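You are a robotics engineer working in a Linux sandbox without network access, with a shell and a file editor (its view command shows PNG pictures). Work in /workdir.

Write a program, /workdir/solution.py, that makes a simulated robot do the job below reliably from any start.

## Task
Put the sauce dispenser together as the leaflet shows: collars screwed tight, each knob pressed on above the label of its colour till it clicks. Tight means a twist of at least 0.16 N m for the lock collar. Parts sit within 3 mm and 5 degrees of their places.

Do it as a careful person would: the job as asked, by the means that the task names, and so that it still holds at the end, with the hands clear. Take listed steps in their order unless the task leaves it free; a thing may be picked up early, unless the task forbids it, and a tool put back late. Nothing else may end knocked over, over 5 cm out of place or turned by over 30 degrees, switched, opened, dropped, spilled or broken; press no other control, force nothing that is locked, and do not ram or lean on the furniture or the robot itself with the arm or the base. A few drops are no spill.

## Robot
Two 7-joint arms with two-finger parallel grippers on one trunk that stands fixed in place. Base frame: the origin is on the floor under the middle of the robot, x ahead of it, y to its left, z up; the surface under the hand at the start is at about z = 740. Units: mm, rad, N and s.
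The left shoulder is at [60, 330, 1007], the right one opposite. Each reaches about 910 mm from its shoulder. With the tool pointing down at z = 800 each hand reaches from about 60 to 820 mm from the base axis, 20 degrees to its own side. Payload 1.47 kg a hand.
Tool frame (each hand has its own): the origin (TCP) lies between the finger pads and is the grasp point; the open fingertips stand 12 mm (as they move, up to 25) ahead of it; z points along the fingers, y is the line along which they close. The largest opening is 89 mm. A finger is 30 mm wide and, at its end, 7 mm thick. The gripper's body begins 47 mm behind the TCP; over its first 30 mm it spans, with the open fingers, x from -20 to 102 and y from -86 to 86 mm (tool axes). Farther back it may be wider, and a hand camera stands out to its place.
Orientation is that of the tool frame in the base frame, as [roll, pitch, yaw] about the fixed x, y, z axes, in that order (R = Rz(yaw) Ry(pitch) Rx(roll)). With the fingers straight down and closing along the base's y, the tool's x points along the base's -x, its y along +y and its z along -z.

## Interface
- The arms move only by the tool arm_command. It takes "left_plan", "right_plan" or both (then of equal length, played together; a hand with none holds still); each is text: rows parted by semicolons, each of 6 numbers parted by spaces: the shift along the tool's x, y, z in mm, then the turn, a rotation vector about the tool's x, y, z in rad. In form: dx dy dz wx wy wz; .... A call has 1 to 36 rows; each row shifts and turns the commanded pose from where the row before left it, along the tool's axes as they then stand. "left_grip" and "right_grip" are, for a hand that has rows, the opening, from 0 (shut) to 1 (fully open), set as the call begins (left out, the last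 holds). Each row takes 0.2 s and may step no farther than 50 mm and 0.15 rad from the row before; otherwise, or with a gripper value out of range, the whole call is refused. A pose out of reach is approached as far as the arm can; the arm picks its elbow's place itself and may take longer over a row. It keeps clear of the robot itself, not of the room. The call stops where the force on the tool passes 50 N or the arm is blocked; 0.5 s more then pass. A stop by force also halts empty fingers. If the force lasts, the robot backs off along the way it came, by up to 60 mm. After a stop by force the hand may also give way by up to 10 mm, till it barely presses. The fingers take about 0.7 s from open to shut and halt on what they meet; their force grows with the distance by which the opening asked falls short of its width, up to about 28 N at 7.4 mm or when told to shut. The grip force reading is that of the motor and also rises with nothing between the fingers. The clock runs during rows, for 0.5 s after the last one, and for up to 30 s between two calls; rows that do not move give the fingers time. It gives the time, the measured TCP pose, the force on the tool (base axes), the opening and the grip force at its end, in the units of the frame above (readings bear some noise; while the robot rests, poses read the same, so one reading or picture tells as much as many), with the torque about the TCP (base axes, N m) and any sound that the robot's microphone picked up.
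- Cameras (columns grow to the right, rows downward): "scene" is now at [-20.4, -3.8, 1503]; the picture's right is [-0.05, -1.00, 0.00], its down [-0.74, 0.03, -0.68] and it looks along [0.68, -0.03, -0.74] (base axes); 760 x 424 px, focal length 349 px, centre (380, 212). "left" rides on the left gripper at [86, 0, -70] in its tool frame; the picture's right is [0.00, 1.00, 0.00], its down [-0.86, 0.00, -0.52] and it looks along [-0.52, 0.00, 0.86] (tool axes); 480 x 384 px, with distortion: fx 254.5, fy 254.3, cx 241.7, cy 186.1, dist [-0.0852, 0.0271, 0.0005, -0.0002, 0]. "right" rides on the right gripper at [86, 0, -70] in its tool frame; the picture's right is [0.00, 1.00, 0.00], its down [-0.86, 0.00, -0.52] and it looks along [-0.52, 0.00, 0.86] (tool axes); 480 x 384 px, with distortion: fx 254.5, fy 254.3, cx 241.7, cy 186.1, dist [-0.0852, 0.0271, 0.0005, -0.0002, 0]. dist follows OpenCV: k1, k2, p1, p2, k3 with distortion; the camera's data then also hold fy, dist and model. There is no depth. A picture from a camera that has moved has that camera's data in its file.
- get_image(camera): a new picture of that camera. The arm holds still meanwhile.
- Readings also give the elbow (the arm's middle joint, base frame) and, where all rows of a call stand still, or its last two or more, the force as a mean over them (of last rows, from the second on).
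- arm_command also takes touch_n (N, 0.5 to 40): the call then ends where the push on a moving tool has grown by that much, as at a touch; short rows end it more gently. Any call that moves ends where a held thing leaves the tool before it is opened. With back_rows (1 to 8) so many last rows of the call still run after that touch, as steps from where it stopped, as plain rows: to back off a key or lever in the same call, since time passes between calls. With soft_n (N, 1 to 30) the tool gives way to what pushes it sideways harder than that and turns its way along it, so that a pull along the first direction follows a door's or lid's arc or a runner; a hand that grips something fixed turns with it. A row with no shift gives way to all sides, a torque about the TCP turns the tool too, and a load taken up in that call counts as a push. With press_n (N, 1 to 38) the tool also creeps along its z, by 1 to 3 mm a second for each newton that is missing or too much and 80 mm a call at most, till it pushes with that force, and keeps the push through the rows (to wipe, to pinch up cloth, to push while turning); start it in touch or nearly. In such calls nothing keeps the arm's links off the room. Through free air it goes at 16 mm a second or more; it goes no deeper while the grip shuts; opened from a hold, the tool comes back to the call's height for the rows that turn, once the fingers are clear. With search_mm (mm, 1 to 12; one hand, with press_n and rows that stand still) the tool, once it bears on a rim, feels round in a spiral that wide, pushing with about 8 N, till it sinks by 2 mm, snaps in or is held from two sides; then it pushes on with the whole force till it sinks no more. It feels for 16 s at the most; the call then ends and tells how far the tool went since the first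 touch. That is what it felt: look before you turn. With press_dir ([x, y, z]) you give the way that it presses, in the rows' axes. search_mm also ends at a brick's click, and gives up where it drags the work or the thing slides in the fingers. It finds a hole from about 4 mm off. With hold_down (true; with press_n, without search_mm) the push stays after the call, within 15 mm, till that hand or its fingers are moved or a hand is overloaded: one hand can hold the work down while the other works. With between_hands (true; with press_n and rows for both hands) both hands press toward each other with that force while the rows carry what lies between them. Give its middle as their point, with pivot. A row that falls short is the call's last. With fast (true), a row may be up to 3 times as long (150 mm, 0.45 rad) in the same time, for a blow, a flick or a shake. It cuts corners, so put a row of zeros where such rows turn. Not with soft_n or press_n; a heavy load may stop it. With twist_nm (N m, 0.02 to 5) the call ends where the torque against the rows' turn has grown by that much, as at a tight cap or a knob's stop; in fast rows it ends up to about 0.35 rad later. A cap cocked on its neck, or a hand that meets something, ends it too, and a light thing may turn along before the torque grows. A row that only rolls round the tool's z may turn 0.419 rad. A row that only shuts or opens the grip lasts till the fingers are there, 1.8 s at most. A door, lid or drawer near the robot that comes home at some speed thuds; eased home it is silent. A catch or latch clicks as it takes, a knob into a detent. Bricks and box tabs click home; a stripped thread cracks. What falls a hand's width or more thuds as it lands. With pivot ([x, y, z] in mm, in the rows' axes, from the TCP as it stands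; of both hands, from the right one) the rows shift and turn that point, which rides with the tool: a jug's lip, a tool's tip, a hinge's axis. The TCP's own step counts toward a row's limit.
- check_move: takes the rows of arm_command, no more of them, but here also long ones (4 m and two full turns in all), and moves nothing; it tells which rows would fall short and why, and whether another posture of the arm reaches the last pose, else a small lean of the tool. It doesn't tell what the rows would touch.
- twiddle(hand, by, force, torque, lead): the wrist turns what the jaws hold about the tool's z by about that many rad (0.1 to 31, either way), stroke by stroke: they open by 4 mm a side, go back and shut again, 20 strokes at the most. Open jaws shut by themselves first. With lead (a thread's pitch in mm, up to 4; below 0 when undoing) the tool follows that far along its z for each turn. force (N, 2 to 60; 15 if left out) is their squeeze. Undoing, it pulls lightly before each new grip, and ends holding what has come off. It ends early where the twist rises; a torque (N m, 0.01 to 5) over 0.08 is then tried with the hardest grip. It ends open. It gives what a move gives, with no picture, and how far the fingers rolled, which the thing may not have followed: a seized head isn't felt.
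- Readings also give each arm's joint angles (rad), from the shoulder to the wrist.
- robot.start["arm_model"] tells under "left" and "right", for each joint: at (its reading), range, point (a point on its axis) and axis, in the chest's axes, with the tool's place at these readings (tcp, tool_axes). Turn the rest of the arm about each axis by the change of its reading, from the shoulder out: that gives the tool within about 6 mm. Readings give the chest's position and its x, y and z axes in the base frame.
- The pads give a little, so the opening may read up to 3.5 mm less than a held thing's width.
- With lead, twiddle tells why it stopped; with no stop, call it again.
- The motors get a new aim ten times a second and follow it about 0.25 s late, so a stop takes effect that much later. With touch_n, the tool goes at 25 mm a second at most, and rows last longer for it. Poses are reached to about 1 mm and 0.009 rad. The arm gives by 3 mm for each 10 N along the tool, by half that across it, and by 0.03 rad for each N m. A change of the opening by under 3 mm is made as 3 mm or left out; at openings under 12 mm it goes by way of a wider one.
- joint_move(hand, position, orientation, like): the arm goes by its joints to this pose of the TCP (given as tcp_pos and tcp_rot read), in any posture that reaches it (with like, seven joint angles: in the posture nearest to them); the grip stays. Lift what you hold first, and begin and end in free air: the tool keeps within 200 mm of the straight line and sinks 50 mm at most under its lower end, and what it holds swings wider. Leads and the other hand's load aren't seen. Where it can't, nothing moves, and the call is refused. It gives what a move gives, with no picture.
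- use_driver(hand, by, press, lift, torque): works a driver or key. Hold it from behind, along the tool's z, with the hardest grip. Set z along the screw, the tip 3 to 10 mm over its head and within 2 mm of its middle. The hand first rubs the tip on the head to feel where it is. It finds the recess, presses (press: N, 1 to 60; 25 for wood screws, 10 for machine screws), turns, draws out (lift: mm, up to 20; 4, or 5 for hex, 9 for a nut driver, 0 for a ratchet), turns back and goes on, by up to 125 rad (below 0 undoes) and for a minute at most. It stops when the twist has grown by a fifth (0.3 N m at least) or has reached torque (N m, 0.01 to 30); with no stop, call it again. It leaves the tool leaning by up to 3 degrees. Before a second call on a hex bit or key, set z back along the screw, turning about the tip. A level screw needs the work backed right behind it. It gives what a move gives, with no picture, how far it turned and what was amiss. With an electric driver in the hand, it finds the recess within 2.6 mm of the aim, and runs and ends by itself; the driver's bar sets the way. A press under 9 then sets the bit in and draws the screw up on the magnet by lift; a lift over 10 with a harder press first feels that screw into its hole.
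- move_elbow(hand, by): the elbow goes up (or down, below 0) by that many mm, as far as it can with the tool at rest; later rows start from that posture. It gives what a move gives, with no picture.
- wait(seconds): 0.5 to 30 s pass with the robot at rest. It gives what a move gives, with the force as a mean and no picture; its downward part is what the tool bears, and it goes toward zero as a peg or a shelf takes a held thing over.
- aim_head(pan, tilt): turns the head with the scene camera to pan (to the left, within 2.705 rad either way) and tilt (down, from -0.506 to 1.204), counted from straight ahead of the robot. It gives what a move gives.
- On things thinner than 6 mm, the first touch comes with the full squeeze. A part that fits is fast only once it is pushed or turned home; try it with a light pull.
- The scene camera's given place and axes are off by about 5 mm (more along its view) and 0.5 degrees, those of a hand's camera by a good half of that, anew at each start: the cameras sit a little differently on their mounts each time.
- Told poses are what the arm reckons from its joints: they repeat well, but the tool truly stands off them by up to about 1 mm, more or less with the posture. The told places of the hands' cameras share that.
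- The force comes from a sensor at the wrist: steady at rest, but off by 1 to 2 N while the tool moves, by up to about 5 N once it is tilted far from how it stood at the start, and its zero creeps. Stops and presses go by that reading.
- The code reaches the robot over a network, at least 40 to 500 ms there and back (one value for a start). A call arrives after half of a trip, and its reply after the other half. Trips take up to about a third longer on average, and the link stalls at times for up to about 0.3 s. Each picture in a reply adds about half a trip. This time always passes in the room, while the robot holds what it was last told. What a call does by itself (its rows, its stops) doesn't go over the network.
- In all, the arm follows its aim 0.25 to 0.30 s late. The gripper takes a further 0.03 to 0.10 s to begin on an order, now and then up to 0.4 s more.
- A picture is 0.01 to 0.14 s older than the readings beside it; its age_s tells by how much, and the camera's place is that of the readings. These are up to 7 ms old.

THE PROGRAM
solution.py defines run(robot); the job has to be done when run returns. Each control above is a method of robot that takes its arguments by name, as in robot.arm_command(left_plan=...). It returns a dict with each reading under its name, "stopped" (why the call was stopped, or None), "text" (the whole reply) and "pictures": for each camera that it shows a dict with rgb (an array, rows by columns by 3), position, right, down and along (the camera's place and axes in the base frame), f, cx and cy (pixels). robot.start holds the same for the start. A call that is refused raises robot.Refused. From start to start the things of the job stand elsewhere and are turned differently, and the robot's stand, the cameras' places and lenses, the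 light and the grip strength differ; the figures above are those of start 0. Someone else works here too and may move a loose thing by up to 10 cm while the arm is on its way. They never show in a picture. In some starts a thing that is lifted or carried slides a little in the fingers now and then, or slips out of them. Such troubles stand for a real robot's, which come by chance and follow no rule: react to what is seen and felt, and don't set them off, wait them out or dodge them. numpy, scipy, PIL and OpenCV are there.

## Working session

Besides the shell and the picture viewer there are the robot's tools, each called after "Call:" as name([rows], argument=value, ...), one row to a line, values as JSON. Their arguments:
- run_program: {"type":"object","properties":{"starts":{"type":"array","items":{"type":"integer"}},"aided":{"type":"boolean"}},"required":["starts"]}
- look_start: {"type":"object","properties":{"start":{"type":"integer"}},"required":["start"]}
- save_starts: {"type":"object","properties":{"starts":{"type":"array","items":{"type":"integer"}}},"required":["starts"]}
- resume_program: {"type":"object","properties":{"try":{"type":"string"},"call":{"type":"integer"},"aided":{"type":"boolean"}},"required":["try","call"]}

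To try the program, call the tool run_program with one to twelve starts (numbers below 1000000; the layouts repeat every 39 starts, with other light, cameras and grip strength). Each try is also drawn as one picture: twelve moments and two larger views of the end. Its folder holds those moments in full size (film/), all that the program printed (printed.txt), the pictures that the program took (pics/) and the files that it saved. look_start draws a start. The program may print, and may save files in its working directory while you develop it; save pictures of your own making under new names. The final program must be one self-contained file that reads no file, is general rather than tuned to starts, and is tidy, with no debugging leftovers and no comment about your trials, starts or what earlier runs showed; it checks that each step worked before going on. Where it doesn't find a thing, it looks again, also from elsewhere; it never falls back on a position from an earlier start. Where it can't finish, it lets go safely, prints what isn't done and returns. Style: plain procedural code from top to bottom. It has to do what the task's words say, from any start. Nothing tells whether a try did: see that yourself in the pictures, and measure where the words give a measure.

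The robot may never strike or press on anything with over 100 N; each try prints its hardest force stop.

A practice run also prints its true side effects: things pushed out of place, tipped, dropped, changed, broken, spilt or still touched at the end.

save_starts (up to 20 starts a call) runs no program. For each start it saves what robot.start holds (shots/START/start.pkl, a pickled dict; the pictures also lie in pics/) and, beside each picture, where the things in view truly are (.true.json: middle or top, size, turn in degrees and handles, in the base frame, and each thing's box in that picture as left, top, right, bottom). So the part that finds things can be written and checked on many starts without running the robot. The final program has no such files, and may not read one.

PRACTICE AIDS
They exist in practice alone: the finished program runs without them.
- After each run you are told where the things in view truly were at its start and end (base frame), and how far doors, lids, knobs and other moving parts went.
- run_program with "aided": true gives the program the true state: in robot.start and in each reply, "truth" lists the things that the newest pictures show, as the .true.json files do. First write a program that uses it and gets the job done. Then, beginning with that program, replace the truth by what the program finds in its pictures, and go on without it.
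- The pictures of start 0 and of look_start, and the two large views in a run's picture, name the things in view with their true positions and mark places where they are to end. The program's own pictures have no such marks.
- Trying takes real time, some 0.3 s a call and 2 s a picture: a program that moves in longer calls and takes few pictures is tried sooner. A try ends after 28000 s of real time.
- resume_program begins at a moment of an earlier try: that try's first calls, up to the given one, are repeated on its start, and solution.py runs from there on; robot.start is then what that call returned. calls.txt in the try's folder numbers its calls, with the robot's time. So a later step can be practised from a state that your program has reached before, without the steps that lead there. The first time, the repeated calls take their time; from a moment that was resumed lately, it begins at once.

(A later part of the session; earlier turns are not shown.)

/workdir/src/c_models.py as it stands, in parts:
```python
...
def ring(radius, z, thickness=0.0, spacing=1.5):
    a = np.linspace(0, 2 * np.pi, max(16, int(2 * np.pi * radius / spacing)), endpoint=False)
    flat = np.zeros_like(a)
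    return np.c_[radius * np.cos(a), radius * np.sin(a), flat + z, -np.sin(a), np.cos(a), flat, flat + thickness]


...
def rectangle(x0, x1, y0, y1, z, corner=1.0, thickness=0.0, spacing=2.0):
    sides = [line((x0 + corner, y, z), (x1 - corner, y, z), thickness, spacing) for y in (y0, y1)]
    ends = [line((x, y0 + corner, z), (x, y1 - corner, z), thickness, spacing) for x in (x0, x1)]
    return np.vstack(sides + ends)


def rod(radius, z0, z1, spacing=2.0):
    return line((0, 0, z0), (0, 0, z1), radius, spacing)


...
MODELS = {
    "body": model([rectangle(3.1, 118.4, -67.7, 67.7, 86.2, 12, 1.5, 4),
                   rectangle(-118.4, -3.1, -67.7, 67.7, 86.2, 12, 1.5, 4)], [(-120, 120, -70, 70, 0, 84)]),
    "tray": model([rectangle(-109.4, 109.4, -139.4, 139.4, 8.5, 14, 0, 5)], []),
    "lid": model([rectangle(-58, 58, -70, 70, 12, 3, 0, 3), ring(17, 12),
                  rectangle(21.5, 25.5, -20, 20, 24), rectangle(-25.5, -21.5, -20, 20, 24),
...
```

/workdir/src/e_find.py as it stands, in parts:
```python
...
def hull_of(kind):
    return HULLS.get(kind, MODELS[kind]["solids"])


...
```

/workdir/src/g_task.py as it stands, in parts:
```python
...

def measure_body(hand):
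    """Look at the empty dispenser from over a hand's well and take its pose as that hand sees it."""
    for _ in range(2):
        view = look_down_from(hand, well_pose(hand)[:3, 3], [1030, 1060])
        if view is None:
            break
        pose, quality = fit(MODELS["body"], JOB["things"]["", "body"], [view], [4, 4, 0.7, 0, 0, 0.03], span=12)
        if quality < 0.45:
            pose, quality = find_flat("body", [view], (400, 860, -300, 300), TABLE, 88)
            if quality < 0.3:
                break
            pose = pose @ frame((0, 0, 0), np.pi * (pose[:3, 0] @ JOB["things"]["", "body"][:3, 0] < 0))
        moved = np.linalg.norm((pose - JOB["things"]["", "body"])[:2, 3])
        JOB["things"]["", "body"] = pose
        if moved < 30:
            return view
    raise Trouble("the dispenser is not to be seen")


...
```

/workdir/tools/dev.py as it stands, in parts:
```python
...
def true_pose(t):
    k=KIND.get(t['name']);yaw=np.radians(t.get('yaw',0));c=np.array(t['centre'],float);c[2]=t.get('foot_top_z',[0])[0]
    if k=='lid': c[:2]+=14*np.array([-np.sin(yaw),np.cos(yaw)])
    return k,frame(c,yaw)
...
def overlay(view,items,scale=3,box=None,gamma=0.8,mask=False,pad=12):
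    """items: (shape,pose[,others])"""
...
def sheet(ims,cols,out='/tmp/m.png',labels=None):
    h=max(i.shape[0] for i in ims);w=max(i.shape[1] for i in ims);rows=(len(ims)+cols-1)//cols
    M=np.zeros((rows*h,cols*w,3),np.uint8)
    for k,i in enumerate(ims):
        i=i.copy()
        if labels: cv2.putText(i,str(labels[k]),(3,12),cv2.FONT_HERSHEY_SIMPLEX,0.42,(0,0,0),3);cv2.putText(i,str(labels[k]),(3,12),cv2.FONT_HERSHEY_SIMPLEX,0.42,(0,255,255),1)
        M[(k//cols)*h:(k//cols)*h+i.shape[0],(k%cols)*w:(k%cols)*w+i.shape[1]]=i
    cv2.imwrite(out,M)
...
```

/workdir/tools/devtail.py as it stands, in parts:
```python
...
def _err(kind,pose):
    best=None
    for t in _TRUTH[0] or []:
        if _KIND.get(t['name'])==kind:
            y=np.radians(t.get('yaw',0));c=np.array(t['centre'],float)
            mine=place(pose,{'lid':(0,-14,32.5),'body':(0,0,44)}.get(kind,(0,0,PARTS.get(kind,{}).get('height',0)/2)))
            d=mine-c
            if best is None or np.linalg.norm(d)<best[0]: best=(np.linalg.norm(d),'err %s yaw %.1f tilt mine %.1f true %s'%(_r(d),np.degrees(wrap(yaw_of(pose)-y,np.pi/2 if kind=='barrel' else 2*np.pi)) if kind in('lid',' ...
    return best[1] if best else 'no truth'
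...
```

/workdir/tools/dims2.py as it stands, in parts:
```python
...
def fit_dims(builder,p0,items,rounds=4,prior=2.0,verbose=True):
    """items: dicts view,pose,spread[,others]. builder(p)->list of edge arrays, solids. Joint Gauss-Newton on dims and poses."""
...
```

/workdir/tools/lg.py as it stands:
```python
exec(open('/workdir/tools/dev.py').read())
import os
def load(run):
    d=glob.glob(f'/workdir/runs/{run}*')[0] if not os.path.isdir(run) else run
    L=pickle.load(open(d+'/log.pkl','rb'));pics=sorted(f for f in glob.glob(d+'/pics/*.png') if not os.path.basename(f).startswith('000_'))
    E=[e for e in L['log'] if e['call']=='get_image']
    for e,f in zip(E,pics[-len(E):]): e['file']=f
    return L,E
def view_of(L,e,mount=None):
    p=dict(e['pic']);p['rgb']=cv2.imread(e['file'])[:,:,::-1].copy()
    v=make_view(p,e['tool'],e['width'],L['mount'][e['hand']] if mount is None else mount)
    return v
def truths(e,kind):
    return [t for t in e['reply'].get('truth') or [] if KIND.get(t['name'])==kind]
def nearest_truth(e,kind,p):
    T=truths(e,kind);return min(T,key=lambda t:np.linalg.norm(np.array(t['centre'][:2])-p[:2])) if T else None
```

```bash
cd /workdir; cut -c1-150 runs/015_start4/log.txt | sed 's/tilt mine/tm/; s/measure_//; s/moved/mv/' | head -150
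```

```text
  48.7 #25   fit body body q 0.92 mv [0.6, -2.1, -1.6] err [-0.0, -0.2, -1.6] yaw 0.2 tm 0.0 true 0
  48.7 #26 GRASP left lid [672.45, 319.12, 794.88, -0.04, -0.0, 0.0] twist -0.02 open 29
  52.8 #28   fit loose lid q 0.80 mv [0.6, 0.3, -0.7] err [0.6, -0.2, -1.2] yaw 0.1 tm 0.0 true 0
  57.8 #30   feel left free left -0.7 z 793.5 F [0.4, -0.2, 0.3] T [0.02, 0.05, 0.02] w 28.8 j7 -0.28 tw -0.02
  65.0 #34   fit held lid q 0.73 mv [-0.3, 0.0, -0.3] err [1.3, -0.1, 0.3] yaw 0.0 tm 0.1 true 0
  65.0 #34   fit target body q 0.88 mv [-0.1, 0.0, 0.1] err [-0.1, -0.2, -1.5] yaw 0.1 tm 0.0 true 0
  72.3 #39   feel left touched left 6.3 foot 821.0 F [0.3, -0.2, -1.3] T [0.03, 0.11, 0.0] w 12.1 j7 0.25 tw 0.42
  78.0 #43   fit target lid q 0.82 mv [-0.7, 0.0, 0.1] err [0.1, 0.3, -1.4] yaw 0.3 tm 0.2 true 0
  78.0 #43 DONE left lid
  85.7 #46   fit body body q 0.66 mv [0.3, 1.4, 0.2] err [0.2, 1.2, -1.2] yaw 0.1 tm 0.0 true 0
  85.7 #47 GRASP right lid [666.96, -277.46, 794.88, -0.0, -0.0, 0.0] twist -0.09 open 29
  89.3 #49   fit loose lid q 0.83 mv [0.6, -0.7, -0.8] err [1.1, -0.2, -1.3] yaw -0.1 tm 0.0 true 0
  93.5 #51   feel right free left -0.8 z 793.3 F [-0.1, -0.1, 0.0] T [0.01, -0.02, -0.02] w 28.8 j7 -0.16 tw -0.09
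 101.1 #55   fit held lid q 0.72 mv [-0.2, 0.4, 0.2] err [0.7, 0.4, -0.0] yaw -0.2 tm 0.2 true 0
 101.1 #55   fit target body q 0.93 mv [-0.0, 0.0, 0.1] err [0.2, 1.3, -1.1] yaw 0.1 tm 0.0 true 0
 107.2 #60   feel right touched left 13.2 foot 828.1 F [-0.1, -0.2, -1.5] T [0.08, 0.05, -0.01] w 12.1 j7 0.44 tw -0.60
 108.2 #62   fit held lid q 0.71 mv [-0.3, -0.2, -0.6] err [1.0, 0.3, -0.1] yaw 0.5 tm 0.1 true 0
 114.4 #67   feel right touched left 6.0 foot 820.9 F [-0.4, -0.2, -1.2] T [0.04, 0.01, -0.02] w 12.1 j7 0.42 tw -0.58
 119.4 #71   fit target lid q 0.78 mv [-0.1, -0.0, 1.0] err [0.7, 0.2, -0.5] yaw 0.3 tm 0.1 true 0
 119.4 #71 DONE right lid
 119.4 #72 GRASP right barrel [757.11, -165.27, 857.13, 0.23, 0.2, -0.0] twist 0.00 open 50
 123.1 #74   fit loose barrel q 0.62 mv [-0.1, -0.4, 0.9] err [0.2, 0.0, 0.9] yaw 0.0 tm 0.0 true 0
 126.7 #76   feel right free left -0.1 z 857.9 F [0.0, -0.3, 0.0] T [0.04, -0.01, 0.01] w 50.0 j7 -0.14 tw 0.00
 134.5 #80   fit held barrel q 0.62 mv [-0.4, -0.2, 0.2] err [0.3, 0.3, 1.1] yaw 0.4 tm 0.5 true 1
 134.5 #80   fit target lid q 0.75 mv [-0.2, 0.1, -0.2] err [0.3, 0.4, -0.7] yaw 0.3 tm 0.2 true 0
 140.8 #82   feel right touched left 4.2 foot 758.1 F [0.1, -0.2, 0.2] T [0.07, -0.03, -0.03] w 32.0 j7 -1.47 tw 1.28
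 149.0 #86   fit target barrel q 0.72 mv [0.0, 0.3, 1.3] err [0.1, 0.5, 1.3] yaw -0.3 tm 0.0 true 0
 149.0 #86 DONE right barrel
 149.0 #87 GRASP left barrel [758.81, 203.53, 857.13, -0.18, 0.2, 0.0] twist 0.00 open 50
 158.1 #90   fit loose barrel q 0.58 mv [1.4, 0.5, 0.7] err [1.4, 0.4, 0.7] yaw 1.5 tm 0.0 true 0
 161.9 #92   feel left free left 1.5 z 859.3 F [0.3, 0.1, 0.5] T [0.01, 0.06, 0.02] w 50.0 j7 0.37 tw -0.00
 170.3 #96   fit held barrel q 0.66 mv [1.3, 0.3, 0.1] err [0.2, 0.1, 0.8] yaw -1.1 tm 0.7 true 0
 170.3 #96   fit target lid q 0.70 mv [0.1, -0.0, -0.1] err [0.3, 0.2, -1.5] yaw 0.3 tm 0.3 true 0
 179.4 #101   feel left touched left 16.5 foot 769.5 F [0.1, 0.1, 1.0] T [0.04, -0.01, 0.0] w 32.4 j7 -0.92 tw -1.32
 183.1 #103   fit held barrel q 0.66 mv [-0.4, -0.9, 0.2] err [-0.2, 0.2, 0.6] yaw -1.3 tm 0.3 true 1
 191.1 #107   feel left touched left 16.7 foot 769.7 F [0.1, -0.7, 0.0] T [0.01, 0.03, 0.01] w 32.4 j7 -0.91 tw -1.32
 193.9 #109   fit held barrel q 0.60 mv [-0.2, -0.1, 0.5] err [0.3, -0.8, 1.4] yaw -1.5 tm 0.3 true 1
 203.3 #114   feel left touched left 9.3 foot 762.3 F [-0.2, 0.1, 0.1] T [0.02, -0.02, 0.0] w 32.4 j7 -0.91 tw -1.33
 206.3 #116   fit held barrel q 0.59 mv [-1.0, 4.3, 0.4] err [-1.1, -1.6, 2.0] yaw 1.1 tm 2.8 true 4
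 210.7 #119   feel left touched left 83.4 foot 836.4 F [-0.1, -0.1, 0.9] T [0.0, 0.0, 0.01] w 32.4 j7 -1.01 tw -1.40
 211.7 #121   fit held barrel q 0.59 mv [1.1, 2.3, -0.7] err [0.3, 0.2, 0.5] yaw -0.3 tm 1.0 true 1
 217.9 #126   feel left touched left 82.7 foot 835.6 F [-0.3, 0.0, 1.1] T [0.03, -0.04, 0.01] w 32.4 j7 -0.99 tw -1.38
 218.8 #128   fit held barrel q 0.58 mv [0.4, 0.5, -0.3] err [-0.2, 0.3, -0.2] yaw -2.2 tm 0.5 true 0
 225.4 #133   feel left touched left 82.0 foot 835.0 F [0.3, 0.0, 0.9] T [0.04, 0.01, 0.0] w 32.4 j7 -0.96 tw -1.35
 226.4 #135   fit held barrel q 0.57 mv [-0.6, 0.1, 0.2] err [-0.2, 0.6, 0.2] yaw -1.2 tm 0.4 true 1
 232.6 #140   feel left touched left 82.2 foot 835.1 F [0.0, 0.2, 0.8] T [0.03, -0.01, 0.0] w 32.4 j7 -0.96 tw -1.36
 233.7 #142   fit held barrel q 0.61 mv [0.1, 0.1, 0.0] err [-0.3, 0.2, 0.0] yaw -2.2 tm 0.2 true 0
 239.9 #147   feel left touched left 82.1 foot 835.1 F [0.1, -0.2, 1.0] T [0.07, 0.03, 0.0] w 32.4 j7 -0.96 tw -1.35
 240.9 #149   fit held barrel q 0.57 mv [-0.3, 0.1, 0.0] err [-0.4, 0.4, 0.2] yaw -2.3 tm 0.6 true 1
 247.1 #154   feel left touched left 82.3 foot 835.3 F [0.1, 0.2, 0.8] T [0.0, 0.05, -0.01] w 32.4 j7 -0.96 tw -1.35
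 248.1 #156   fit held barrel q 0.60 mv [0.3, -0.0, 0.0] err [0.3, -0.2, 0.7] yaw -3.1 tm 0.4 true 0
 256.8 #161   feel left touched left 20.5 foot 773.5 F [0.3, -0.1, 0.0] T [0.06, 0.04, -0.01] w 32.0 j7 -0.94 tw -1.35
 259.4 #163   fit held barrel q 0.60 mv [-0.5, 1.4, 0.8] err [-0.3, -1.5, 1.5] yaw -2.0 tm 1.4 true 2
 268.5 #168   feel left touched left 9.0 foot 762.0 F [0.3, -0.1, -0.1] T [0.05, 0.02, 0.0] w 32.0 j7 -0.97 tw -1.38
 276.6 #172   fit target barrel q 0.50 mv [0.7, -1.3, 2.5] err [-0.4, -4.3, -1.5] yaw -4.5 tm 0.2 true 4
 276.6 #172 DONE left barrel
 276.6 #173 GRASP left ball [588.0, 299.81, 770.95, -0.06, -0.0, 0.0] twist 0.00 open 32
 281.5 #175   ball err [-2.0, 0.8, 0.0] yaw 0.0 tm 0.0 true 0
 285.1 #177   feel left free left -0.0 z 770.9 F [0.6, -0.5, 0.5] T [0.09, 0.08, 0.01] w 32.4 j7 0.52 tw -0.00
 292.1 #181   fit target barrel q 0.53 mv [-0.1, 0.5, 1.6] err [-0.4, -4.1, 0.1] yaw -4.5 tm 0.4 true 4
 298.0 #186   feel left free left 0.8 foot 873.4 F [0.3, -0.2, 0.2] T [0.04, 0.05, 0.02] w 15.7 j7 0.45 tw 0.04
 303.9 #190   fit target barrel q 0.71 mv [-0.3, -0.2, 0.4] err [-0.8, -4.2, 0.5] yaw -1.8 tm 0.3 true 4
 303.9 #190 DONE left ball
 303.9 #191 GRASP right ball [505.02, -277.41, 766.95, -0.07, -0.0, 0.0] twist -0.18 open 32
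 312.0 #194   ball err [-2.0, 1.0, 0.0] yaw 0.0 tm 0.0 true 0
 315.4 #196   feel right free left 0.2 z 767.1 F [-0.4, -0.1, 0.2] T [0.01, -0.04, 0.0] w 32.8 j7 -0.18 tw -0.19
 322.6 #200   fit target barrel q 0.67 mv [0.1, 0.1, -0.4] err [0.2, 0.5, 0.9] yaw -0.6 tm 0.0 true 0
 328.3 #205   feel right free left 0.7 foot 870.2 F [-0.4, -0.3, -0.1] T [0.05, -0.04, -0.01] w 16.0 j7 -0.16 tw -0.09
 334.0 #209   fit target barrel q 0.74 mv [-1.3, -0.2, 0.4] err [-0.2, 0.3, 1.3] yaw -0.4 tm 0.1 true 0
 334.0 #209 DONE right ball
 334.0 #210 GRASP right spring [567.38, -183.49, 790.88, 0.28, -0.0, 0.0] twist 0.00 open 41
 338.2 #212   fit loose spring q 0.47 mv [-0.3, -1.4, -0.2] err [0.1, -0.8, -0.2] yaw 0.0 tm 0.0 true 0
 341.7 #214   feel right free left 0.3 z 791.0 F [-0.4, 0.0, 0.4] T [0.0, -0.05, -0.01] w 40.9 j7 -0.36 tw 0.00
 348.0 #218   fit held spring q 0.50 mv [-2.0, -1.5, -2.4] err [-1.6, -1.4, -3.0] yaw 0.0 tm 0.9 true 0
 348.0 #218   fit target barrel q 0.65 mv [0.1, -0.1, -0.7] err [-0.0, 0.2, 0.7] yaw -0.3 tm 0.1 true 0
 354.5 #223   feel right touched left 14.1 foot 863.8 F [-0.4, -0.2, 0.7] T [0.05, -0.04, -0.02] w 24.8 j7 -0.26 tw 0.01
 355.7 #225   fit held spring q 0.53 mv [0.2, -0.0, -0.5] err [-2.4, -1.9, -4.1] yaw 0.0 tm 0.9 true 1
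 358.7 #227   feel right touched left 13.9 foot 863.5 F [0.0, -0.1, 0.4] T [0.03, -0.01, 0.0] w 24.8 j7 -0.25 tw 0.00
 359.9 #229   fit held spring q 0.53 mv [-0.1, -0.1, -0.0] err [-2.0, -1.2, -3.3] yaw 0.0 tm 0.2 true 0
 364.1 #232   feel right touched left 13.7 foot 863.3 F [-0.6, 0.0, 0.4] T [-0.01, -0.04, -0.01] w 24.8 j7 -0.25 tw 0.01
 365.3 #234   fit held spring q 0.53 mv [-0.1, -0.1, -0.1] err [-2.4, -1.8, -3.6] yaw 0.0 tm 0.2 true 0
 371.6 #239   feel right touched left 13.5 foot 863.1 F [-0.5, -0.3, 0.6] T [0.05, -0.02, -0.02] w 24.8 j7 -0.24 tw -0.00
 372.8 #241   fit held spring q 0.53 mv [-0.0, -0.0, -0.0] err [-1.9, -1.9, -3.9] yaw 0.0 tm 0.5 true 1
 379.0 #246   feel right touched left 13.7 foot 863.4 F [-0.4, -0.3, 0.9] T [0.01, -0.03, -0.02] w 24.8 j7 -0.24 tw 0.00
 380.2 #248   fit held spring q 0.49 mv [-0.2, -0.1, 0.1] err [-2.1, -2.2, -3.3] yaw 0.0 tm 0.5 true 0
 383.4 #250   feel right touched left 13.5 foot 863.1 F [-0.2, -0.5, 0.8] T [0.02, -0.07, -0.02] w 24.8 j7 -0.24 tw 0.01
 384.6 #252   fit held spring q 0.52 mv [-0.3, -0.2, -0.2] err [-2.5, -1.4, -4.0] yaw 0.0 tm 0.3 true 0
 390.7 #257   feel right touched left 13.3 foot 862.9 F [-0.4, -0.1, 0.4] T [0.01, -0.03, 0.0] w 24.8 j7 -0.23 tw -0.00
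 391.9 #259   fit held spring q 0.52 mv [0.2, 0.1, 0.0] err [-3.1, -2.2, -3.7] yaw 0.0 tm 0.5 true 1
 398.3 #264   feel right touched left 13.4 foot 863.1 F [-0.1, 0.0, 0.7] T [0.01, -0.07, 0.0] w 24.8 j7 -0.23 tw 0.00
 399.5 #266   fit held spring q 0.51 mv [-0.0, -0.0, 0.0] err [-2.4, -1.7, -4.2] yaw 0.0 tm 0.2 true 1
 402.6 #268   feel right touched left 13.3 foot 862.9 F [-0.2, -0.1, 0.1] T [0.03, -0.05, 0.0] w 24.8 j7 -0.23 tw 0.00
 403.8 #270   fit held spring q 0.53 mv [0.1, 0.0, -0.1] err [-2.4, -1.8, -3.6] yaw 0.0 tm 0.4 true 0
 410.0 #275   feel right touched left 13.4 foot 863.1 F [-0.2, -0.1, 0.4] T [0.02, 0.01, 0.01] w 24.8 j7 -0.22 tw 0.00
 411.2 #277   fit held spring q 0.50 mv [-0.1, -0.1, 0.0] err [-3.3, -2.2, -4.2] yaw 0.0 tm 0.5 true 0
 417.5 #282   feel right touched left 13.2 foot 862.9 F [-0.3, -0.1, 0.8] T [-0.01, -0.05, 0.0] w 24.8 j7 -0.22 tw -0.00
 418.7 #284   fit held spring q 0.49 mv [0.1, 0.1, 0.2] err [-2.3, -1.4, -4.2] yaw 0.0 tm 0.1 true 0
 421.8 #286   feel right touched left 13.3 foot 862.9 F [-0.3, -0.4, 0.7] T [0.05, -0.01, -0.01] w 24.8 j7 -0.22 tw 0.00
 423.0 #288   fit held spring q 0.50 mv [-0.3, -0.3, -0.1] err [-2.3, -1.6, -4.4] yaw 0.0 tm 0.1 true 1
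 429.3 #293   feel right free left 1.1 foot 850.8 F [-0.3, -0.4, -0.3] T [0.05, -0.03, 0.0] w 24.8 j7 -0.22 tw 0.00
 434.9 #297   fit target barrel q 0.76 mv [1.2, -0.2, 0.4] err [0.3, 0.1, 1.1] yaw 0.2 tm 0.1 true 0
 434.9 #297 DONE right spring
 434.9 #298 GRASP left spring [570.51, 206.03, 790.88, -0.78, -0.0, 0.0] twist -0.54 open 41
 442.8 #301   fit loose spring q 0.50 mv [0.8, -1.0, -0.0] err [1.3, -0.9, -0.0] yaw 0.0 tm 0.0 true 0
 446.2 #303   feel left free left 0.3 z 791.1 F [1.0, -0.2, 1.0] T [0.04, 0.14, 0.02] w 40.9 j7 -0.17 tw -0.54
 452.6 #307   fit held spring q 0.51 mv [-2.7, 1.5, -1.0] err [-0.0, -0.0, -0.3] yaw 0.0 tm 3.4 true 0
 452.6 #307   fit target barrel q 0.59 mv [-0.1, 0.3, -0.3] err [-0.8, -3.0, 0.3] yaw -0.9 tm 0.4 true 4
 459.3 #312   feel left free left -0.3 foot 853.0 F [1.0, -0.2, 0.6] T [0.09, 0.16, 0.02] w 23.6 j7 0.26 tw -0.10
 465.4 #316   fit target barrel q 0.70 mv [0.8, -0.1, 0.4] err [-0.0, -3.1, 0.6] yaw -0.9 tm 0.4 true 4
 465.4 #316 DONE left spring
 465.4 #317 GRASP left plunger [654.57, 203.0, 830.88, -0.21, -0.0, 0.0] twist 0.00 open 29
 469.4 #319   fit loose plunger q 0.63 mv [-1.0, 0.1, -0.1] err [-0.5, 0.1, 0.4] yaw 0.0 tm 0.0 true 0
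 473.5 #321   feel left free left -0.5 z 830.2 F [0.8, -0.2, 0.8] T [0.03, 0.11, 0.02] w 29.2 j7 0.43 tw -0.00
 479.6 #325   fit held plunger q 0.57 mv [-1.3, 0.6, 1.8] err [0.3, 0.5, 1.5] yaw 0.0 tm 2.2 true 0
 479.6 #325   fit target barrel q 0.57 mv [0.1, 0.1, -0.0] err [0.0, -3.0, 0.6] yaw -1.2 tm 0.4 true 4
 485.7 #330   feel left touched left 43.9 foot 871.5 F [0.7, -0.3, 0.8] T [0.07, 0.15, 0.03] w 11.5 j7 0.29 tw -0.09
 486.7 #332   fit held plunger q 0.60 mv [3.0, -1.5, -0.8] err [0.1, -0.1, 0.0] yaw 0.0 tm 3.0 true 2
 491.3 #334   feel left touched left 4.3 foot 831.9 F [1.0, -0.4, 1.3] T [0.08, 0.12, 0.02] w 11.5 j7 0.31 tw -0.09
 497.5 #338   fit target stem q 0.29 mv [0.0, 0.1, 0.0] err [1.5, 3.1, -3.5] yaw 0.0 tm 1.0 true 4
 497.5 #338 DONE left plunger
 497.5 #339 GRASP right plunger [660.46, -148.27, 830.88, 0.29, -0.0, 0.0] twist 0.00 open 29
 506.0 #342   fit loose plunger q 0.44 mv [-1.8, -0.4, -0.1] err [-1.3, 0.3, 0.4] yaw 0.0 tm 0.0 true 0
 510.2 #344   feel right free left -0.7 z 830.1 F [-0.3, -0.1, 0.2] T [0.01, -0.04, 0.0] w 28.8 j7 0.46 tw 0.00
 516.3 #348   fit held plunger q 0.63 mv [-0.2, 0.1, -0.3] err [0.6, 0.5, 3.3] yaw 0.0 tm 2.9 true 0
 516.3 #348   fit target barrel q 0.64 mv [-0.3, 0.0, -0.0] err [0.1, 0.1, 1.1] yaw 0.3 tm 0.2 true 0
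 524.1 #353   feel right touched left 6.2 foot 830.3 F [-0.5, -0.2, 0.2] T [0.01, -0.03, -0.01] w 11.5 j7 0.42 tw 0.04
 530.4 #357   fit target stem q 0.90 mv [-0.0, -0.0, -0.4] err [-0.4, 0.1, 0.1] yaw 0.0 tm 0.3 true 0
 530.4 #357 DONE right plunger
 530.4 #358 GRASP right collar [496.59, -213.18, 765.46, 0.26, -0.0, 0.0] twist 0.00 open 60
 534.9 #360   fit loose collar q 0.62 mv [-0.1, -0.5, 0.7] err [0.4, 0.3, 1.2] yaw 0.0 tm 0.0 true 0
 538.4 #362   feel right free left 0.3 z 766.4 F [-0.3, 0.1, 0.1] T [-0.02, -0.04, -0.01] w 60.8 j7 0.67 tw -0.00
 545.8 #366   fit held collar q 0.60 mv [0.1, 0.0, 0.1] err [-0.3, 0.2, 0.3] yaw 0.0 tm 0.2 true 0
 545.8 #366   fit target stem q 0.73 mv [-0.0, 0.1, 0.4] err [-0.4, 0.2, 0.5] yaw 0.0 tm 0.3 true 0
 554.2 #371   feel right touched left 10.2 foot 867.2 F [-0.4, -0.3, 0.9] T [0.02, -0.06, 0.0] w 43.6 j7 0.44 tw -0.00
 556.9 #373   fit held collar q 0.62 mv [0.0, 0.1, 0.1] err [0.6, 0.7, 0.9] yaw 0.0 tm 0.1 true 0
 565.0 #378   feel right touched left 9.4 foot 866.4 F [-0.5, -0.2, -2.0] T [0.02, -0.07, -0.01] w 43.6 j7 0.45 tw 0.00
 567.6 #380   fit held collar q 0.54 mv [0.4, 0.2, 0.4] err [0.3, 0.6, 0.8] yaw 0.0 tm 0.6 true 0
 576.0 #385   feel right touched left 5.2 foot 862.2 F [-0.2, -0.4, -0.1] T [0.02, -0.07, 0.0] w 43.6 j7 0.45 tw -0.00
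 632.9 #409 STOP stopped in row 26 (right hand): the torque grew by the amount asked; the commanded pose is now the measured one
 660.2 #423   fit target stem q 0.88 mv [-0.1, -0.1, -0.5] err [1.1, 1.4, -0.0] yaw 0.0 tm 1.3 true 0
 660.2 #423 DONE right collar
 660.2 #424 GRASP left collar [505.63, 253.37, 765.46, 0.01, -0.0, 0.0] twist 0.18 open 60
 668.0 #427   fit loose collar q 0.58 mv [0.2, -0.3, 0.3] err [-0.2, 0.2, 0.8] yaw 0.0 tm 0.0 true 0
 671.4 #429   feel left free left -0.5 z 765.2 F [0.5, -0.4, 0.7] T [0.06, 0.06, 0.02] w 60.8 j7 0.63 tw 0.19
 679.6 #433   fit held collar q 0.64 mv [0.1, -0.2, 0.5] err [0.1, -0.5, 1.1] yaw 0.0 tm 0.3 true 0
 679.6 #433   fit target stem q 0.12 mv [-0.0, -0.1, -0.1] err [1.5, 3.0, -3.5] yaw 0.0 tm 1.1 true 4
 679.6 #433 TROUBLE in ('target', 'left', 'collar') the place for the collar is not to be seen
```

```bash
cd /workdir; cat > /tmp/a.py <<'EOF'
exec(open('/workdir/tools/lg.py').read())
L,E=load('015_start4');N={e['n']:e for e in E}
ims=[];lab=[]
for n in (96,80,218,307,325,348):
    e=N[n];v=view_of(L,e);k,held=e['held'];t=nearest_truth(e,k,(e['tool']@held)[:3,3]);print(n,t)
    ims.append(overlay(v,[(MODELS[k],e['tool']@held)],scale=3,box=(160,70,320,330)));lab.append('%d %s'%(n,k))
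sheet(ims,3,labels=lab)
EOF
python3 /tmp/a.py; cut -c1-150 runs/015_start1/log.txt | sed 's/tilt mine/tm/; s/measure_//; s/moved/mv/' | sed -n '7,45p';  cut -c1-150 runs/015_start2/log.txt | sed 's/tilt mine/tm/; s/measure_//; s/moved/mv/' | grep -v 'fit' 
```

```text
96 {'name': 'pump barrel', 'centre': [616.0, 77.0, 908.0], 'size': [40.0, 40.0, 110.0], 'yaw': 176.0, 'tilt': 0, 'foot_top_z': [853.0, 963.0]}
80 {'name': 'pump barrel', 'centre': [609.0, -44.0, 909.0], 'size': [40.0, 40.0, 110.0], 'yaw': -3.0, 'tilt': 1, 'foot_top_z': [854.0, 964.0]}
218 {'name': 'pump spring', 'centre': [609.0, -42.0, 910.0], 'size': [25.0, 24.0, 40.0], 'yaw': -139.0, 'tilt': 0, 'foot_top_z': [890.0, 930.0]}
307 {'name': 'pump spring', 'centre': [614.0, 79.0, 913.0], 'size': [25.0, 24.0, 40.0], 'yaw': 75.0, 'tilt': 0, 'foot_top_z': [893.0, 933.0]}
325 {'name': 'pump plunger', 'centre': [615.0, 77.0, 942.0], 'size': [25.0, 25.0, 95.0], 'yaw': -44.0, 'tilt': 0, 'foot_top_z': [894.0, 990.0]}
348 {'name': 'pump plunger', 'centre': [611.0, -42.0, 934.0], 'size': [25.0, 25.0, 95.0], 'yaw': -135.0, 'tilt': 0, 'foot_top_z': [887.0, 982.0]}
  59.8 #37   feel left touched left 5.6 foot 821.6 F [-0.3, 0.1, -1.1] T [0.03, -0.09, 0.01] w 12.0 j7 -0.42 tw -0.40
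  64.7 #41   fit target lid q 0.80 mv [0.0, 0.2, 1.7] err [2.1, -0.7, 0.2] yaw -0.4 tm 0.2 true 0
  64.7 #41 DONE left lid
  71.5 #44   fit body body q 0.70 mv [0.1, 0.7, -1.3] err [1.3, -0.1, -1.3] yaw -0.3 tm 0.0 true 0
  71.5 #45 GRASP right lid [616.52, -328.96, 794.88, -0.0, -0.0, 0.0] twist -0.00 open 29
  74.7 #47   fit loose lid q 0.80 mv [0.7, 0.4, -0.4] err [0.8, -0.6, -0.9] yaw 0.1 tm 0.0 true 0
  78.4 #49   feel right free left -0.1 z 794.4 F [-0.4, -0.2, 0.1] T [0.03, -0.05, 0.0] w 28.8 j7 -0.26 tw -0.00
  85.8 #53   fit held lid q 0.75 mv [0.0, 0.2, 0.4] err [0.9, -1.3, 0.4] yaw -0.1 tm 0.5 true 0
  85.8 #53   fit target body q 0.89 mv [0.0, 0.0, -0.1] err [1.3, -0.0, -1.3] yaw -0.3 tm 0.0 true 0
  91.2 #58   feel right touched left 6.1 foot 821.0 F [-0.7, 0.2, -0.6] T [-0.02, -0.1, -0.03] w 12.0 j7 1.47 tw -1.58
  98.2 #62   fit target lid q 0.79 mv [-0.4, 0.2, 0.4] err [0.2, -0.6, -1.1] yaw -0.2 tm 0.1 true 0
  98.2 #62 DONE right lid
  98.2 #63 GRASP right barrel [710.06, -215.91, 857.46, 0.71, -0.0, 0.0] twist 0.54 open 50
 101.0 #65   fit loose barrel q 0.61 mv [0.4, 0.1, 0.5] err [0.4, -0.8, 0.5] yaw -3.2 tm 0.0 true 0
 104.1 #67   feel right free left 0.4 z 858.4 F [-0.2, -0.2, 0.4] T [0.03, -0.02, -0.01] w 50.0 j7 -0.82 tw 0.55
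 112.9 #71   fit held barrel q 0.68 mv [-0.6, 0.7, 0.4] err [0.7, -0.7, 0.8] yaw -2.7 tm 0.4 true 1
 112.9 #71   fit target lid q 0.76 mv [0.1, 0.0, -0.1] err [0.3, -0.6, -1.1] yaw -0.2 tm 0.3 true 0
 119.2 #74   feel right touched left 16.1 foot 769.5 F [0.2, -0.1, -0.4] T [0.06, 0.0, -0.01] w 32.8 j7 0.43 tw -0.69
 121.8 #76   fit held barrel q 0.64 mv [-3.6, 0.5, 0.2] err [0.7, -0.4, 1.7] yaw -3.0 tm 2.6 true 2
 127.2 #81   feel right touched left 82.4 foot 835.7 F [0.0, -0.3, 0.4] T [0.0, -0.03, -0.01] w 32.8 j7 0.58 tw -0.69
 128.0 #83   fit held barrel q 0.59 mv [-1.0, -0.3, -0.1] err [0.2, -1.2, 0.3] yaw -2.4 tm 0.5 true 1
 132.3 #87   feel right touched left 83.5 foot 836.8 F [-0.3, -0.1, 0.0] T [0.04, -0.08, 0.0] w 32.8 j7 0.58 tw -0.69
 133.2 #89   fit held barrel q 0.61 mv [-0.6, 0.1, -0.0] err [0.4, -0.9, 0.8] yaw -1.9 tm 0.6 true 0
 138.4 #94   feel right touched left 83.5 foot 836.8 F [0.1, -0.1, 0.6] T [0.03, -0.01, -0.01] w 32.8 j7 0.60 tw -0.70
 139.2 #96   fit held barrel q 0.61 mv [-0.2, 0.0, 0.0] err [0.7, -0.7, 1.4] yaw -2.5 tm 0.3 true 0
 147.3 #101   feel right touched left 9.5 foot 762.8 F [-0.2, -0.2, 0.4] T [0.07, 0.02, 0.0] w 32.8 j7 0.52 tw -0.70
 150.1 #103   fit held barrel q 0.65 mv [-1.2, 0.4, 0.1] err [0.6, -0.5, 1.4] yaw -1.7 tm 0.4 true 0
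 157.9 #108   feel right touched left 16.1 foot 769.4 F [0.1, -0.3, -0.5] T [0.04, 0.03, -0.01] w 32.8 j7 0.54 tw -0.70
 160.6 #110   fit held barrel q 0.66 mv [-1.5, 0.2, 0.1] err [-0.3, -0.7, 0.8] yaw -1.6 tm 1.2 true 1
 169.0 #115   feel right touched left 4.7 foot 758.0 F [-0.1, -0.1, 0.4] T [0.0, -0.02, 0.0] w 32.8 j7 0.56 tw -0.72
 174.4 #119   fit target barrel q 0.72 mv [-0.3, -0.3, 1.0] err [0.3, 0.0, 1.0] yaw -0.2 tm 0.1 true 0
 174.4 #119 DONE right barrel
 174.4 #120 GRASP left barrel [715.07, 156.73, 857.46, -0.8, -0.0, 0.0] twist -0.54 open 50
 181.7 #123   fit loose barrel q 0.56 mv [-0.4, 0.5, 1.2] err [0.7, 1.2, 1.2] yaw 5.9 tm 0.0 true 0
 184.7 #125   feel left free left -0.7 z 858.0 F [-0.1, 0.0, -0.1] T [0.01, -0.01, 0.0] w 50.0 j7 -0.52 tw -0.54
 191.0 #129   fit held barrel q 0.58 mv [0.1, -0.2, 0.3] err [0.3, 0.1, 1.3] yaw 4.5 tm 0.4 true 0
 191.0 #129   fit target lid q 0.76 mv [-0.0, 0.1, 0.1] err [2.0, -0.6, 0.2] yaw -0.4 tm 0.3 true 0
 196.5 #131   feel left touched left 16.0 foot 770.7 F [0.0, 0.1, 0.0] T [-0.01, 0.0, 0.0] w 32.0 j7 0.30 tw 0.29
 199.1 #133   fit held barrel q 0.58 mv [-0.0, 0.1, 0.1] err [1.0, 0.7, 2.0] yaw 4.0 tm 0.1 true 0
  46.8 #27 GRASP left lid [617.18, 217.04, 794.88, 0.0, -0.0, 0.0] twist 0.20 open 29
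  53.3 #31   feel left free left -0.4 z 794.4 F [-0.3, 0.2, -0.4] T [-0.03, -0.06, 0.01] w 28.8 j7 -0.01 tw 0.20
  64.6 #40   feel left touched left 5.5 foot 821.2 F [-0.6, 0.4, -1.8] T [-0.06, -0.02, 0.01] w 11.9 j7 0.48 tw 0.60
  69.0 #44 DONE left lid
  75.6 #48 GRASP right lid [616.78, -378.18, 794.88, -0.0, -0.0, 0.0] twist 0.09 open 29
  82.1 #52   feel right free left -0.4 z 794.1 F [-0.3, 0.0, 0.2] T [-0.01, -0.06, 0.01] w 28.8 j7 -0.39 tw 0.08
  91.7 #58   feel right touched left 6.4 foot 821.5 F [0.2, 0.0, -1.4] T [0.04, 0.06, 0.0] w 11.9 j7 0.47 tw -0.50
  96.0 #62 DONE right lid
  96.0 #63 GRASP right barrel [710.01, -265.12, 857.46, -0.62, -0.0, 0.0] twist -0.72 open 50
 102.4 #67   feel right free left -0.2 z 857.9 F [-0.5, 0.5, 0.7] T [-0.06, -0.08, 0.0] w 50.0 j7 0.53 tw -0.73
 117.2 #76   feel right touched left 16.4 foot 770.3 F [-0.1, 0.2, 0.9] T [-0.04, -0.01, 0.0] w 32.8 j7 -0.48 tw 0.41
 127.2 #83   feel right touched left 16.5 foot 770.4 F [-0.4, 0.5, 0.9] T [-0.08, -0.03, -0.01] w 32.8 j7 -0.50 tw 0.43
 137.3 #90   feel right touched left 16.4 foot 770.3 F [-1.3, 0.0, 0.9] T [0.0, 0.0, 0.0] w 32.8 j7 -0.52 tw 0.45
 144.6 #97   feel right touched left 83.6 foot 837.5 F [-0.1, 0.0, -0.1] T [-0.05, 0.0, -0.01] w 32.8 j7 -0.53 tw 0.48
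 150.3 #104   feel right touched left 83.5 foot 837.5 F [-0.1, 0.2, 1.2] T [-0.02, -0.08, 0.0] w 32.8 j7 -0.51 tw 0.47
 158.7 #111   feel right touched left 16.4 foot 770.4 F [-0.4, 0.3, 0.3] T [-0.05, -0.05, 0.0] w 32.8 j7 -0.52 tw 0.46
 169.2 #118   feel right touched left 4.2 foot 758.1 F [-0.5, -0.3, 0.4] T [0.04, -0.11, -0.01] w 32.8 j7 -0.53 tw 0.47
 175.2 #122 DONE right barrel
 175.2 #123 GRASP left barrel [710.31, 103.95, 857.46, -0.87, -0.0, 0.0] twist -0.54 open 50
 185.4 #128   feel left free left -0.5 z 857.7 F [-0.2, 0.3, -0.6] T [-0.04, -0.03, 0.01] w 50.0 j7 -0.21 tw -0.54
 189.1 #131 TROUBLE in ('insert', 'left', 'barrel') the left arm did not get where it was sent: out of reach
```

View /tmp/m.png

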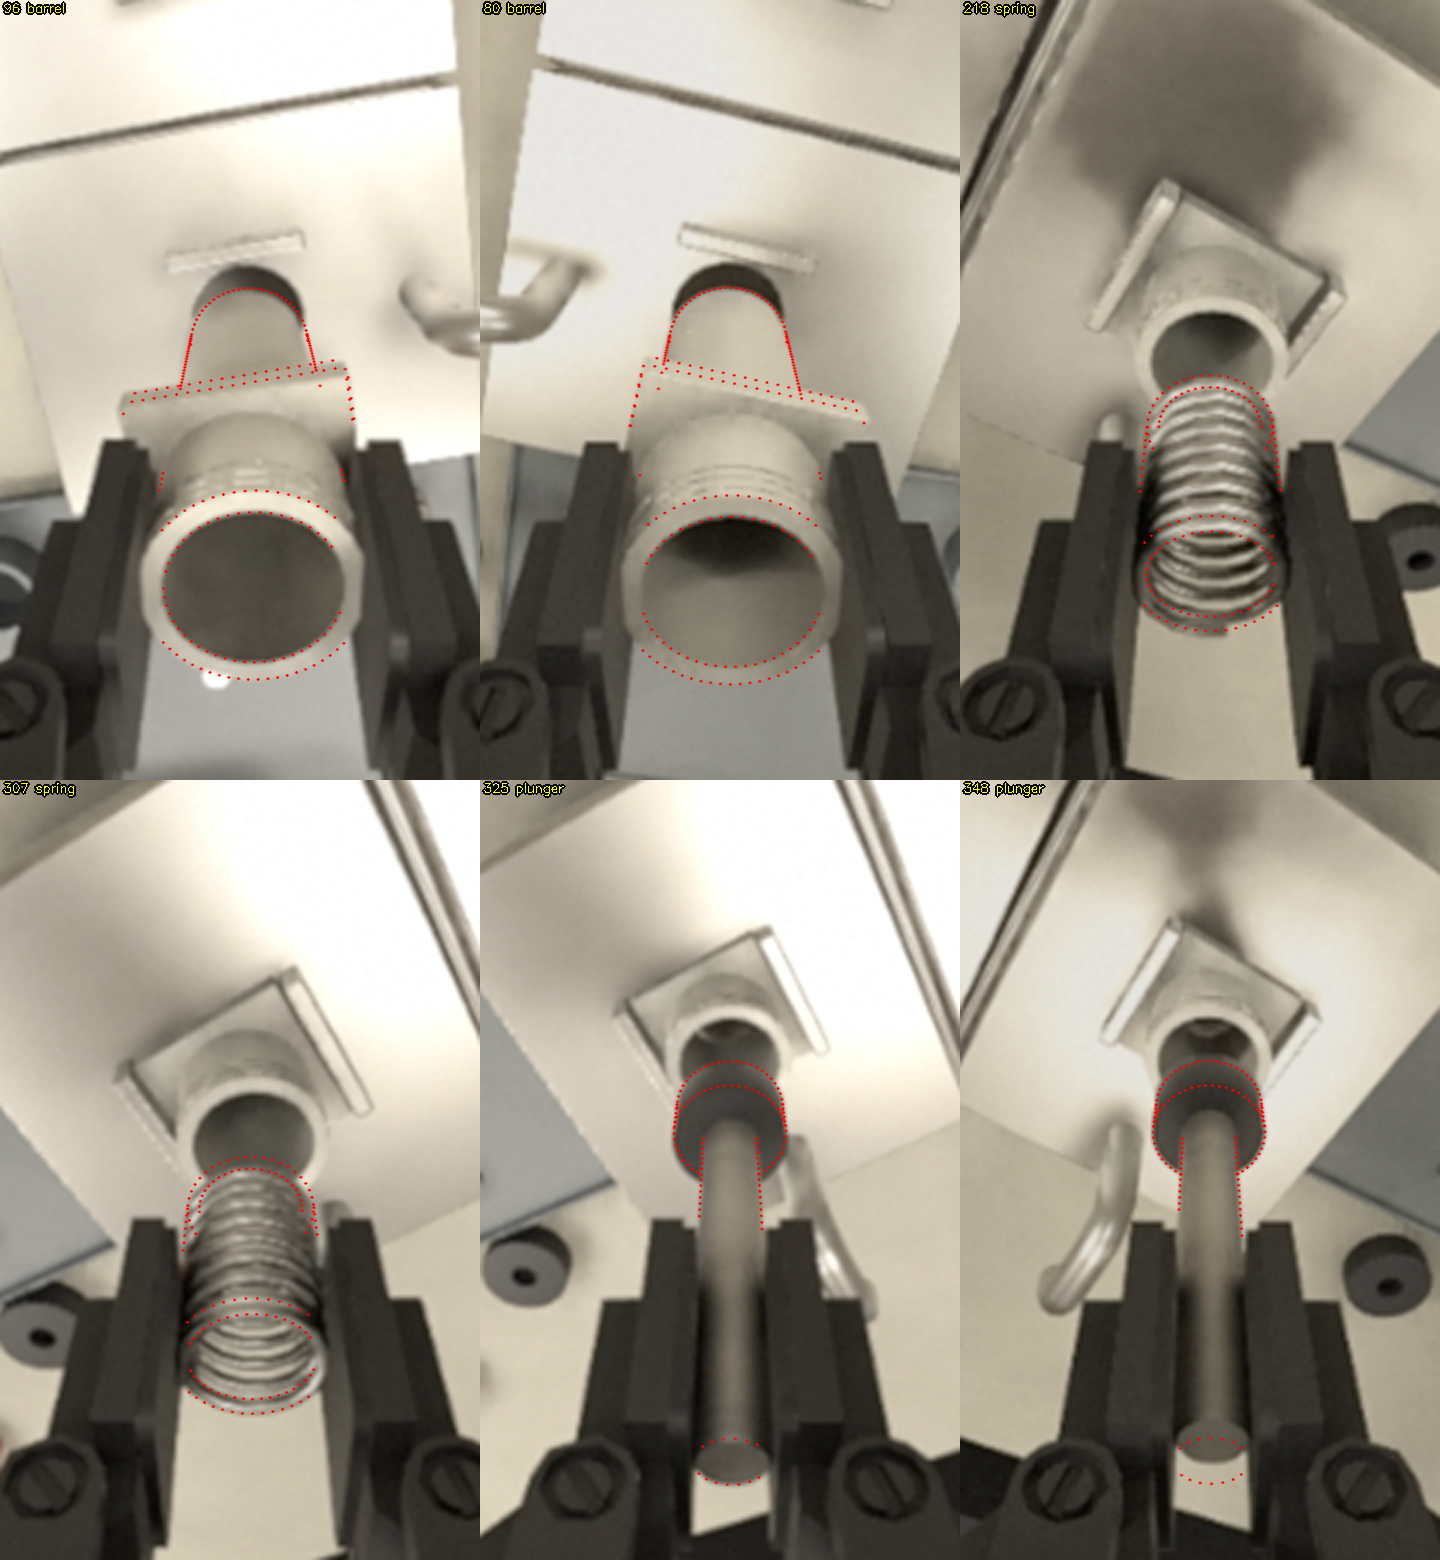

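```bash
cd /workdir; cat > /tmp/a.py <<'EOF'
exec(open('/workdir/tools/lg.py').read())
ims=[];lab=[]
def crop(run,n,box,sc=4):
    L,E=load(run);e={e['n']:e for e in E}[n];im=cv2.imread(e['file'])[box[1]:box[3],box[0]:box[2]].astype(np.float32)
    lo,hi=np.percentile(im,(2,99.5));im=np.clip((im-lo)/(hi-lo),0,1)*255
    ims.append(cv2.resize(im.astype(np.uint8),None,fx=sc,fy=sc,interpolation=cv2.INTER_CUBIC));lab.append(f'{run} {n}')
crop('015_start1',129,(185,150,305,270));crop('015_start1',71,(185,150,305,270));crop('015_start4',366,(170,185,310,325),3.43)
crop('015_start4',218,(190,180,300,290),4.36);crop('015_start4',212,(185,130,305,250));crop('015_start4',86,(180,100,300,220))
sheet(ims,3,labels=lab)
EOF
python3 /tmp/a.py
```

```text
(no output)
```

View /tmp/m.png

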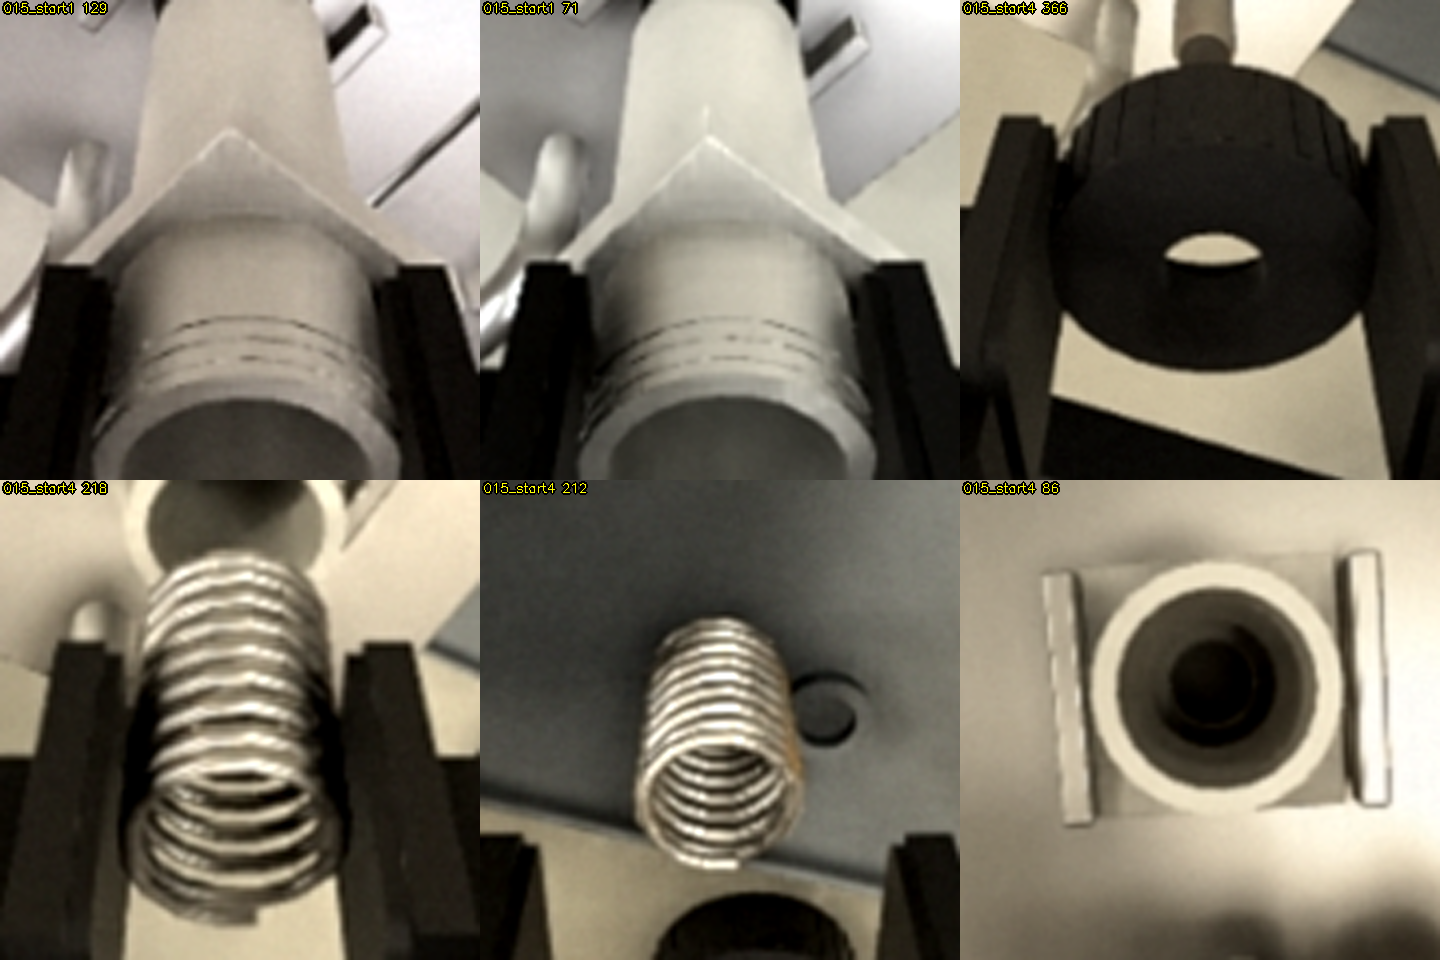

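```bash
cd /workdir; cat >> tools/dims2.py <<'EOF'
def close_items(runs,kind,which,maxtilt=1):
    """which: 'held','loose','seated'"""
    out=[]
    for run in runs:
        L,E=load(run)
        for e in E:
            st=[s[0] for s in e['stage']]
            if not st or st[-1] in('find_labels','survey','measure_body'): continue
            h=e['hand'];held=e['held']
            if which=='held':
                if not held or held[0]!=kind: continue
                pose=e['tool']@held[1]
            else:
                pose=e['things'].get((h,kind))
                if pose is None or (which=='loose')!=(pose[2,3]<750) or (which=='loose' and e['stage'][0][2:3]!=(kind,) and e['stage'][-1][2:3]!=(kind,)): continue
            t=nearest_truth(e,kind,pose[:3,3])
            if t is None or t['tilt']>maxtilt: continue
            tp=true_pose(t)[1];tp[2,3]=(np.mean(t['foot_top_z'])+t['centre'][2])/2-t['size'][2]/2 if which=='held' else tp[2,3]
            if np.linalg.norm(tp[:2,3]-pose[:2,3])>8: continue
            v=view_of(L,e)
            if np.linalg.norm(v['eye']-tp[:3,3])>330: continue
            if held and which!='held': v['load']=(hull_of(held[0]),e['tool']@held[1])
            oth=[(MODELS[k]['solids'],p) for (hh,k),p in e['things'].items() if hh==h and k!=kind and k in('lid','collar','barrel') and p[2,3]>750 and not (kind=='lid' and k=='barrel' and 0)] if which=='seated' else []
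            out.append(dict(view=v,pose=tp,run=run,n=e['n'],e=e,others=oth,est=pose,truth=t))
    return out
EOF
cat > /tmp/a.py <<'EOF'
exec(open('/workdir/tools/dims2.py').read())
R=['015_start2','015_start1','015_start4']
def b(p):
    ro,ri,top,h,f0,f1,rb=p
    return [ring(ro,top),ring(ri,top),rod(rb,84,98),rod(rb,2,70),ring(rb,0),rectangle(-h,h,-h,h,f1,1,0,1),rectangle(-h,h,-h,h,f0,1,0,1)],[(rb-.2,0,top),(-h,h,-h,h,f0,f1)]
for w in('held','loose','seated'):
  its=close_items(R,'barrel',w,0)[:24]
  for it in its: it['spread']=[1,1,0.2,0.003,0.003,0.01]
  for f1 in (79,81):
    print(w,f1,len(its));p,_=fit_dims(b,[16.6,13.3,110,20,75,f1,16.3],its,rounds=3,verbose=False);print(p)
EOF
time python3 /tmp/a.py
```

```text
held 79 22
[ 16.82  13.59 109.72  20.46  74.35  81.91  16.94]
held 81 22
[ 16.83  13.61 109.68  20.5   74.4   82.29  16.94]
loose 79 6
[ 17.04  13.55 108.49  20.68  74.39  80.07  16.96]
loose 81 6
[ 17.02  13.53 108.64  20.6   73.95  80.54  16.91]
seated 79 24
[ 16.78  13.4  109.85  20.23  75.02  81.7   16.65]
seated 81 24
[ 16.77  13.37 110.    20.2   75.08  82.11  16.65]
real	0m19.540s
user	0m18.384s
sys	0m1.299s
```

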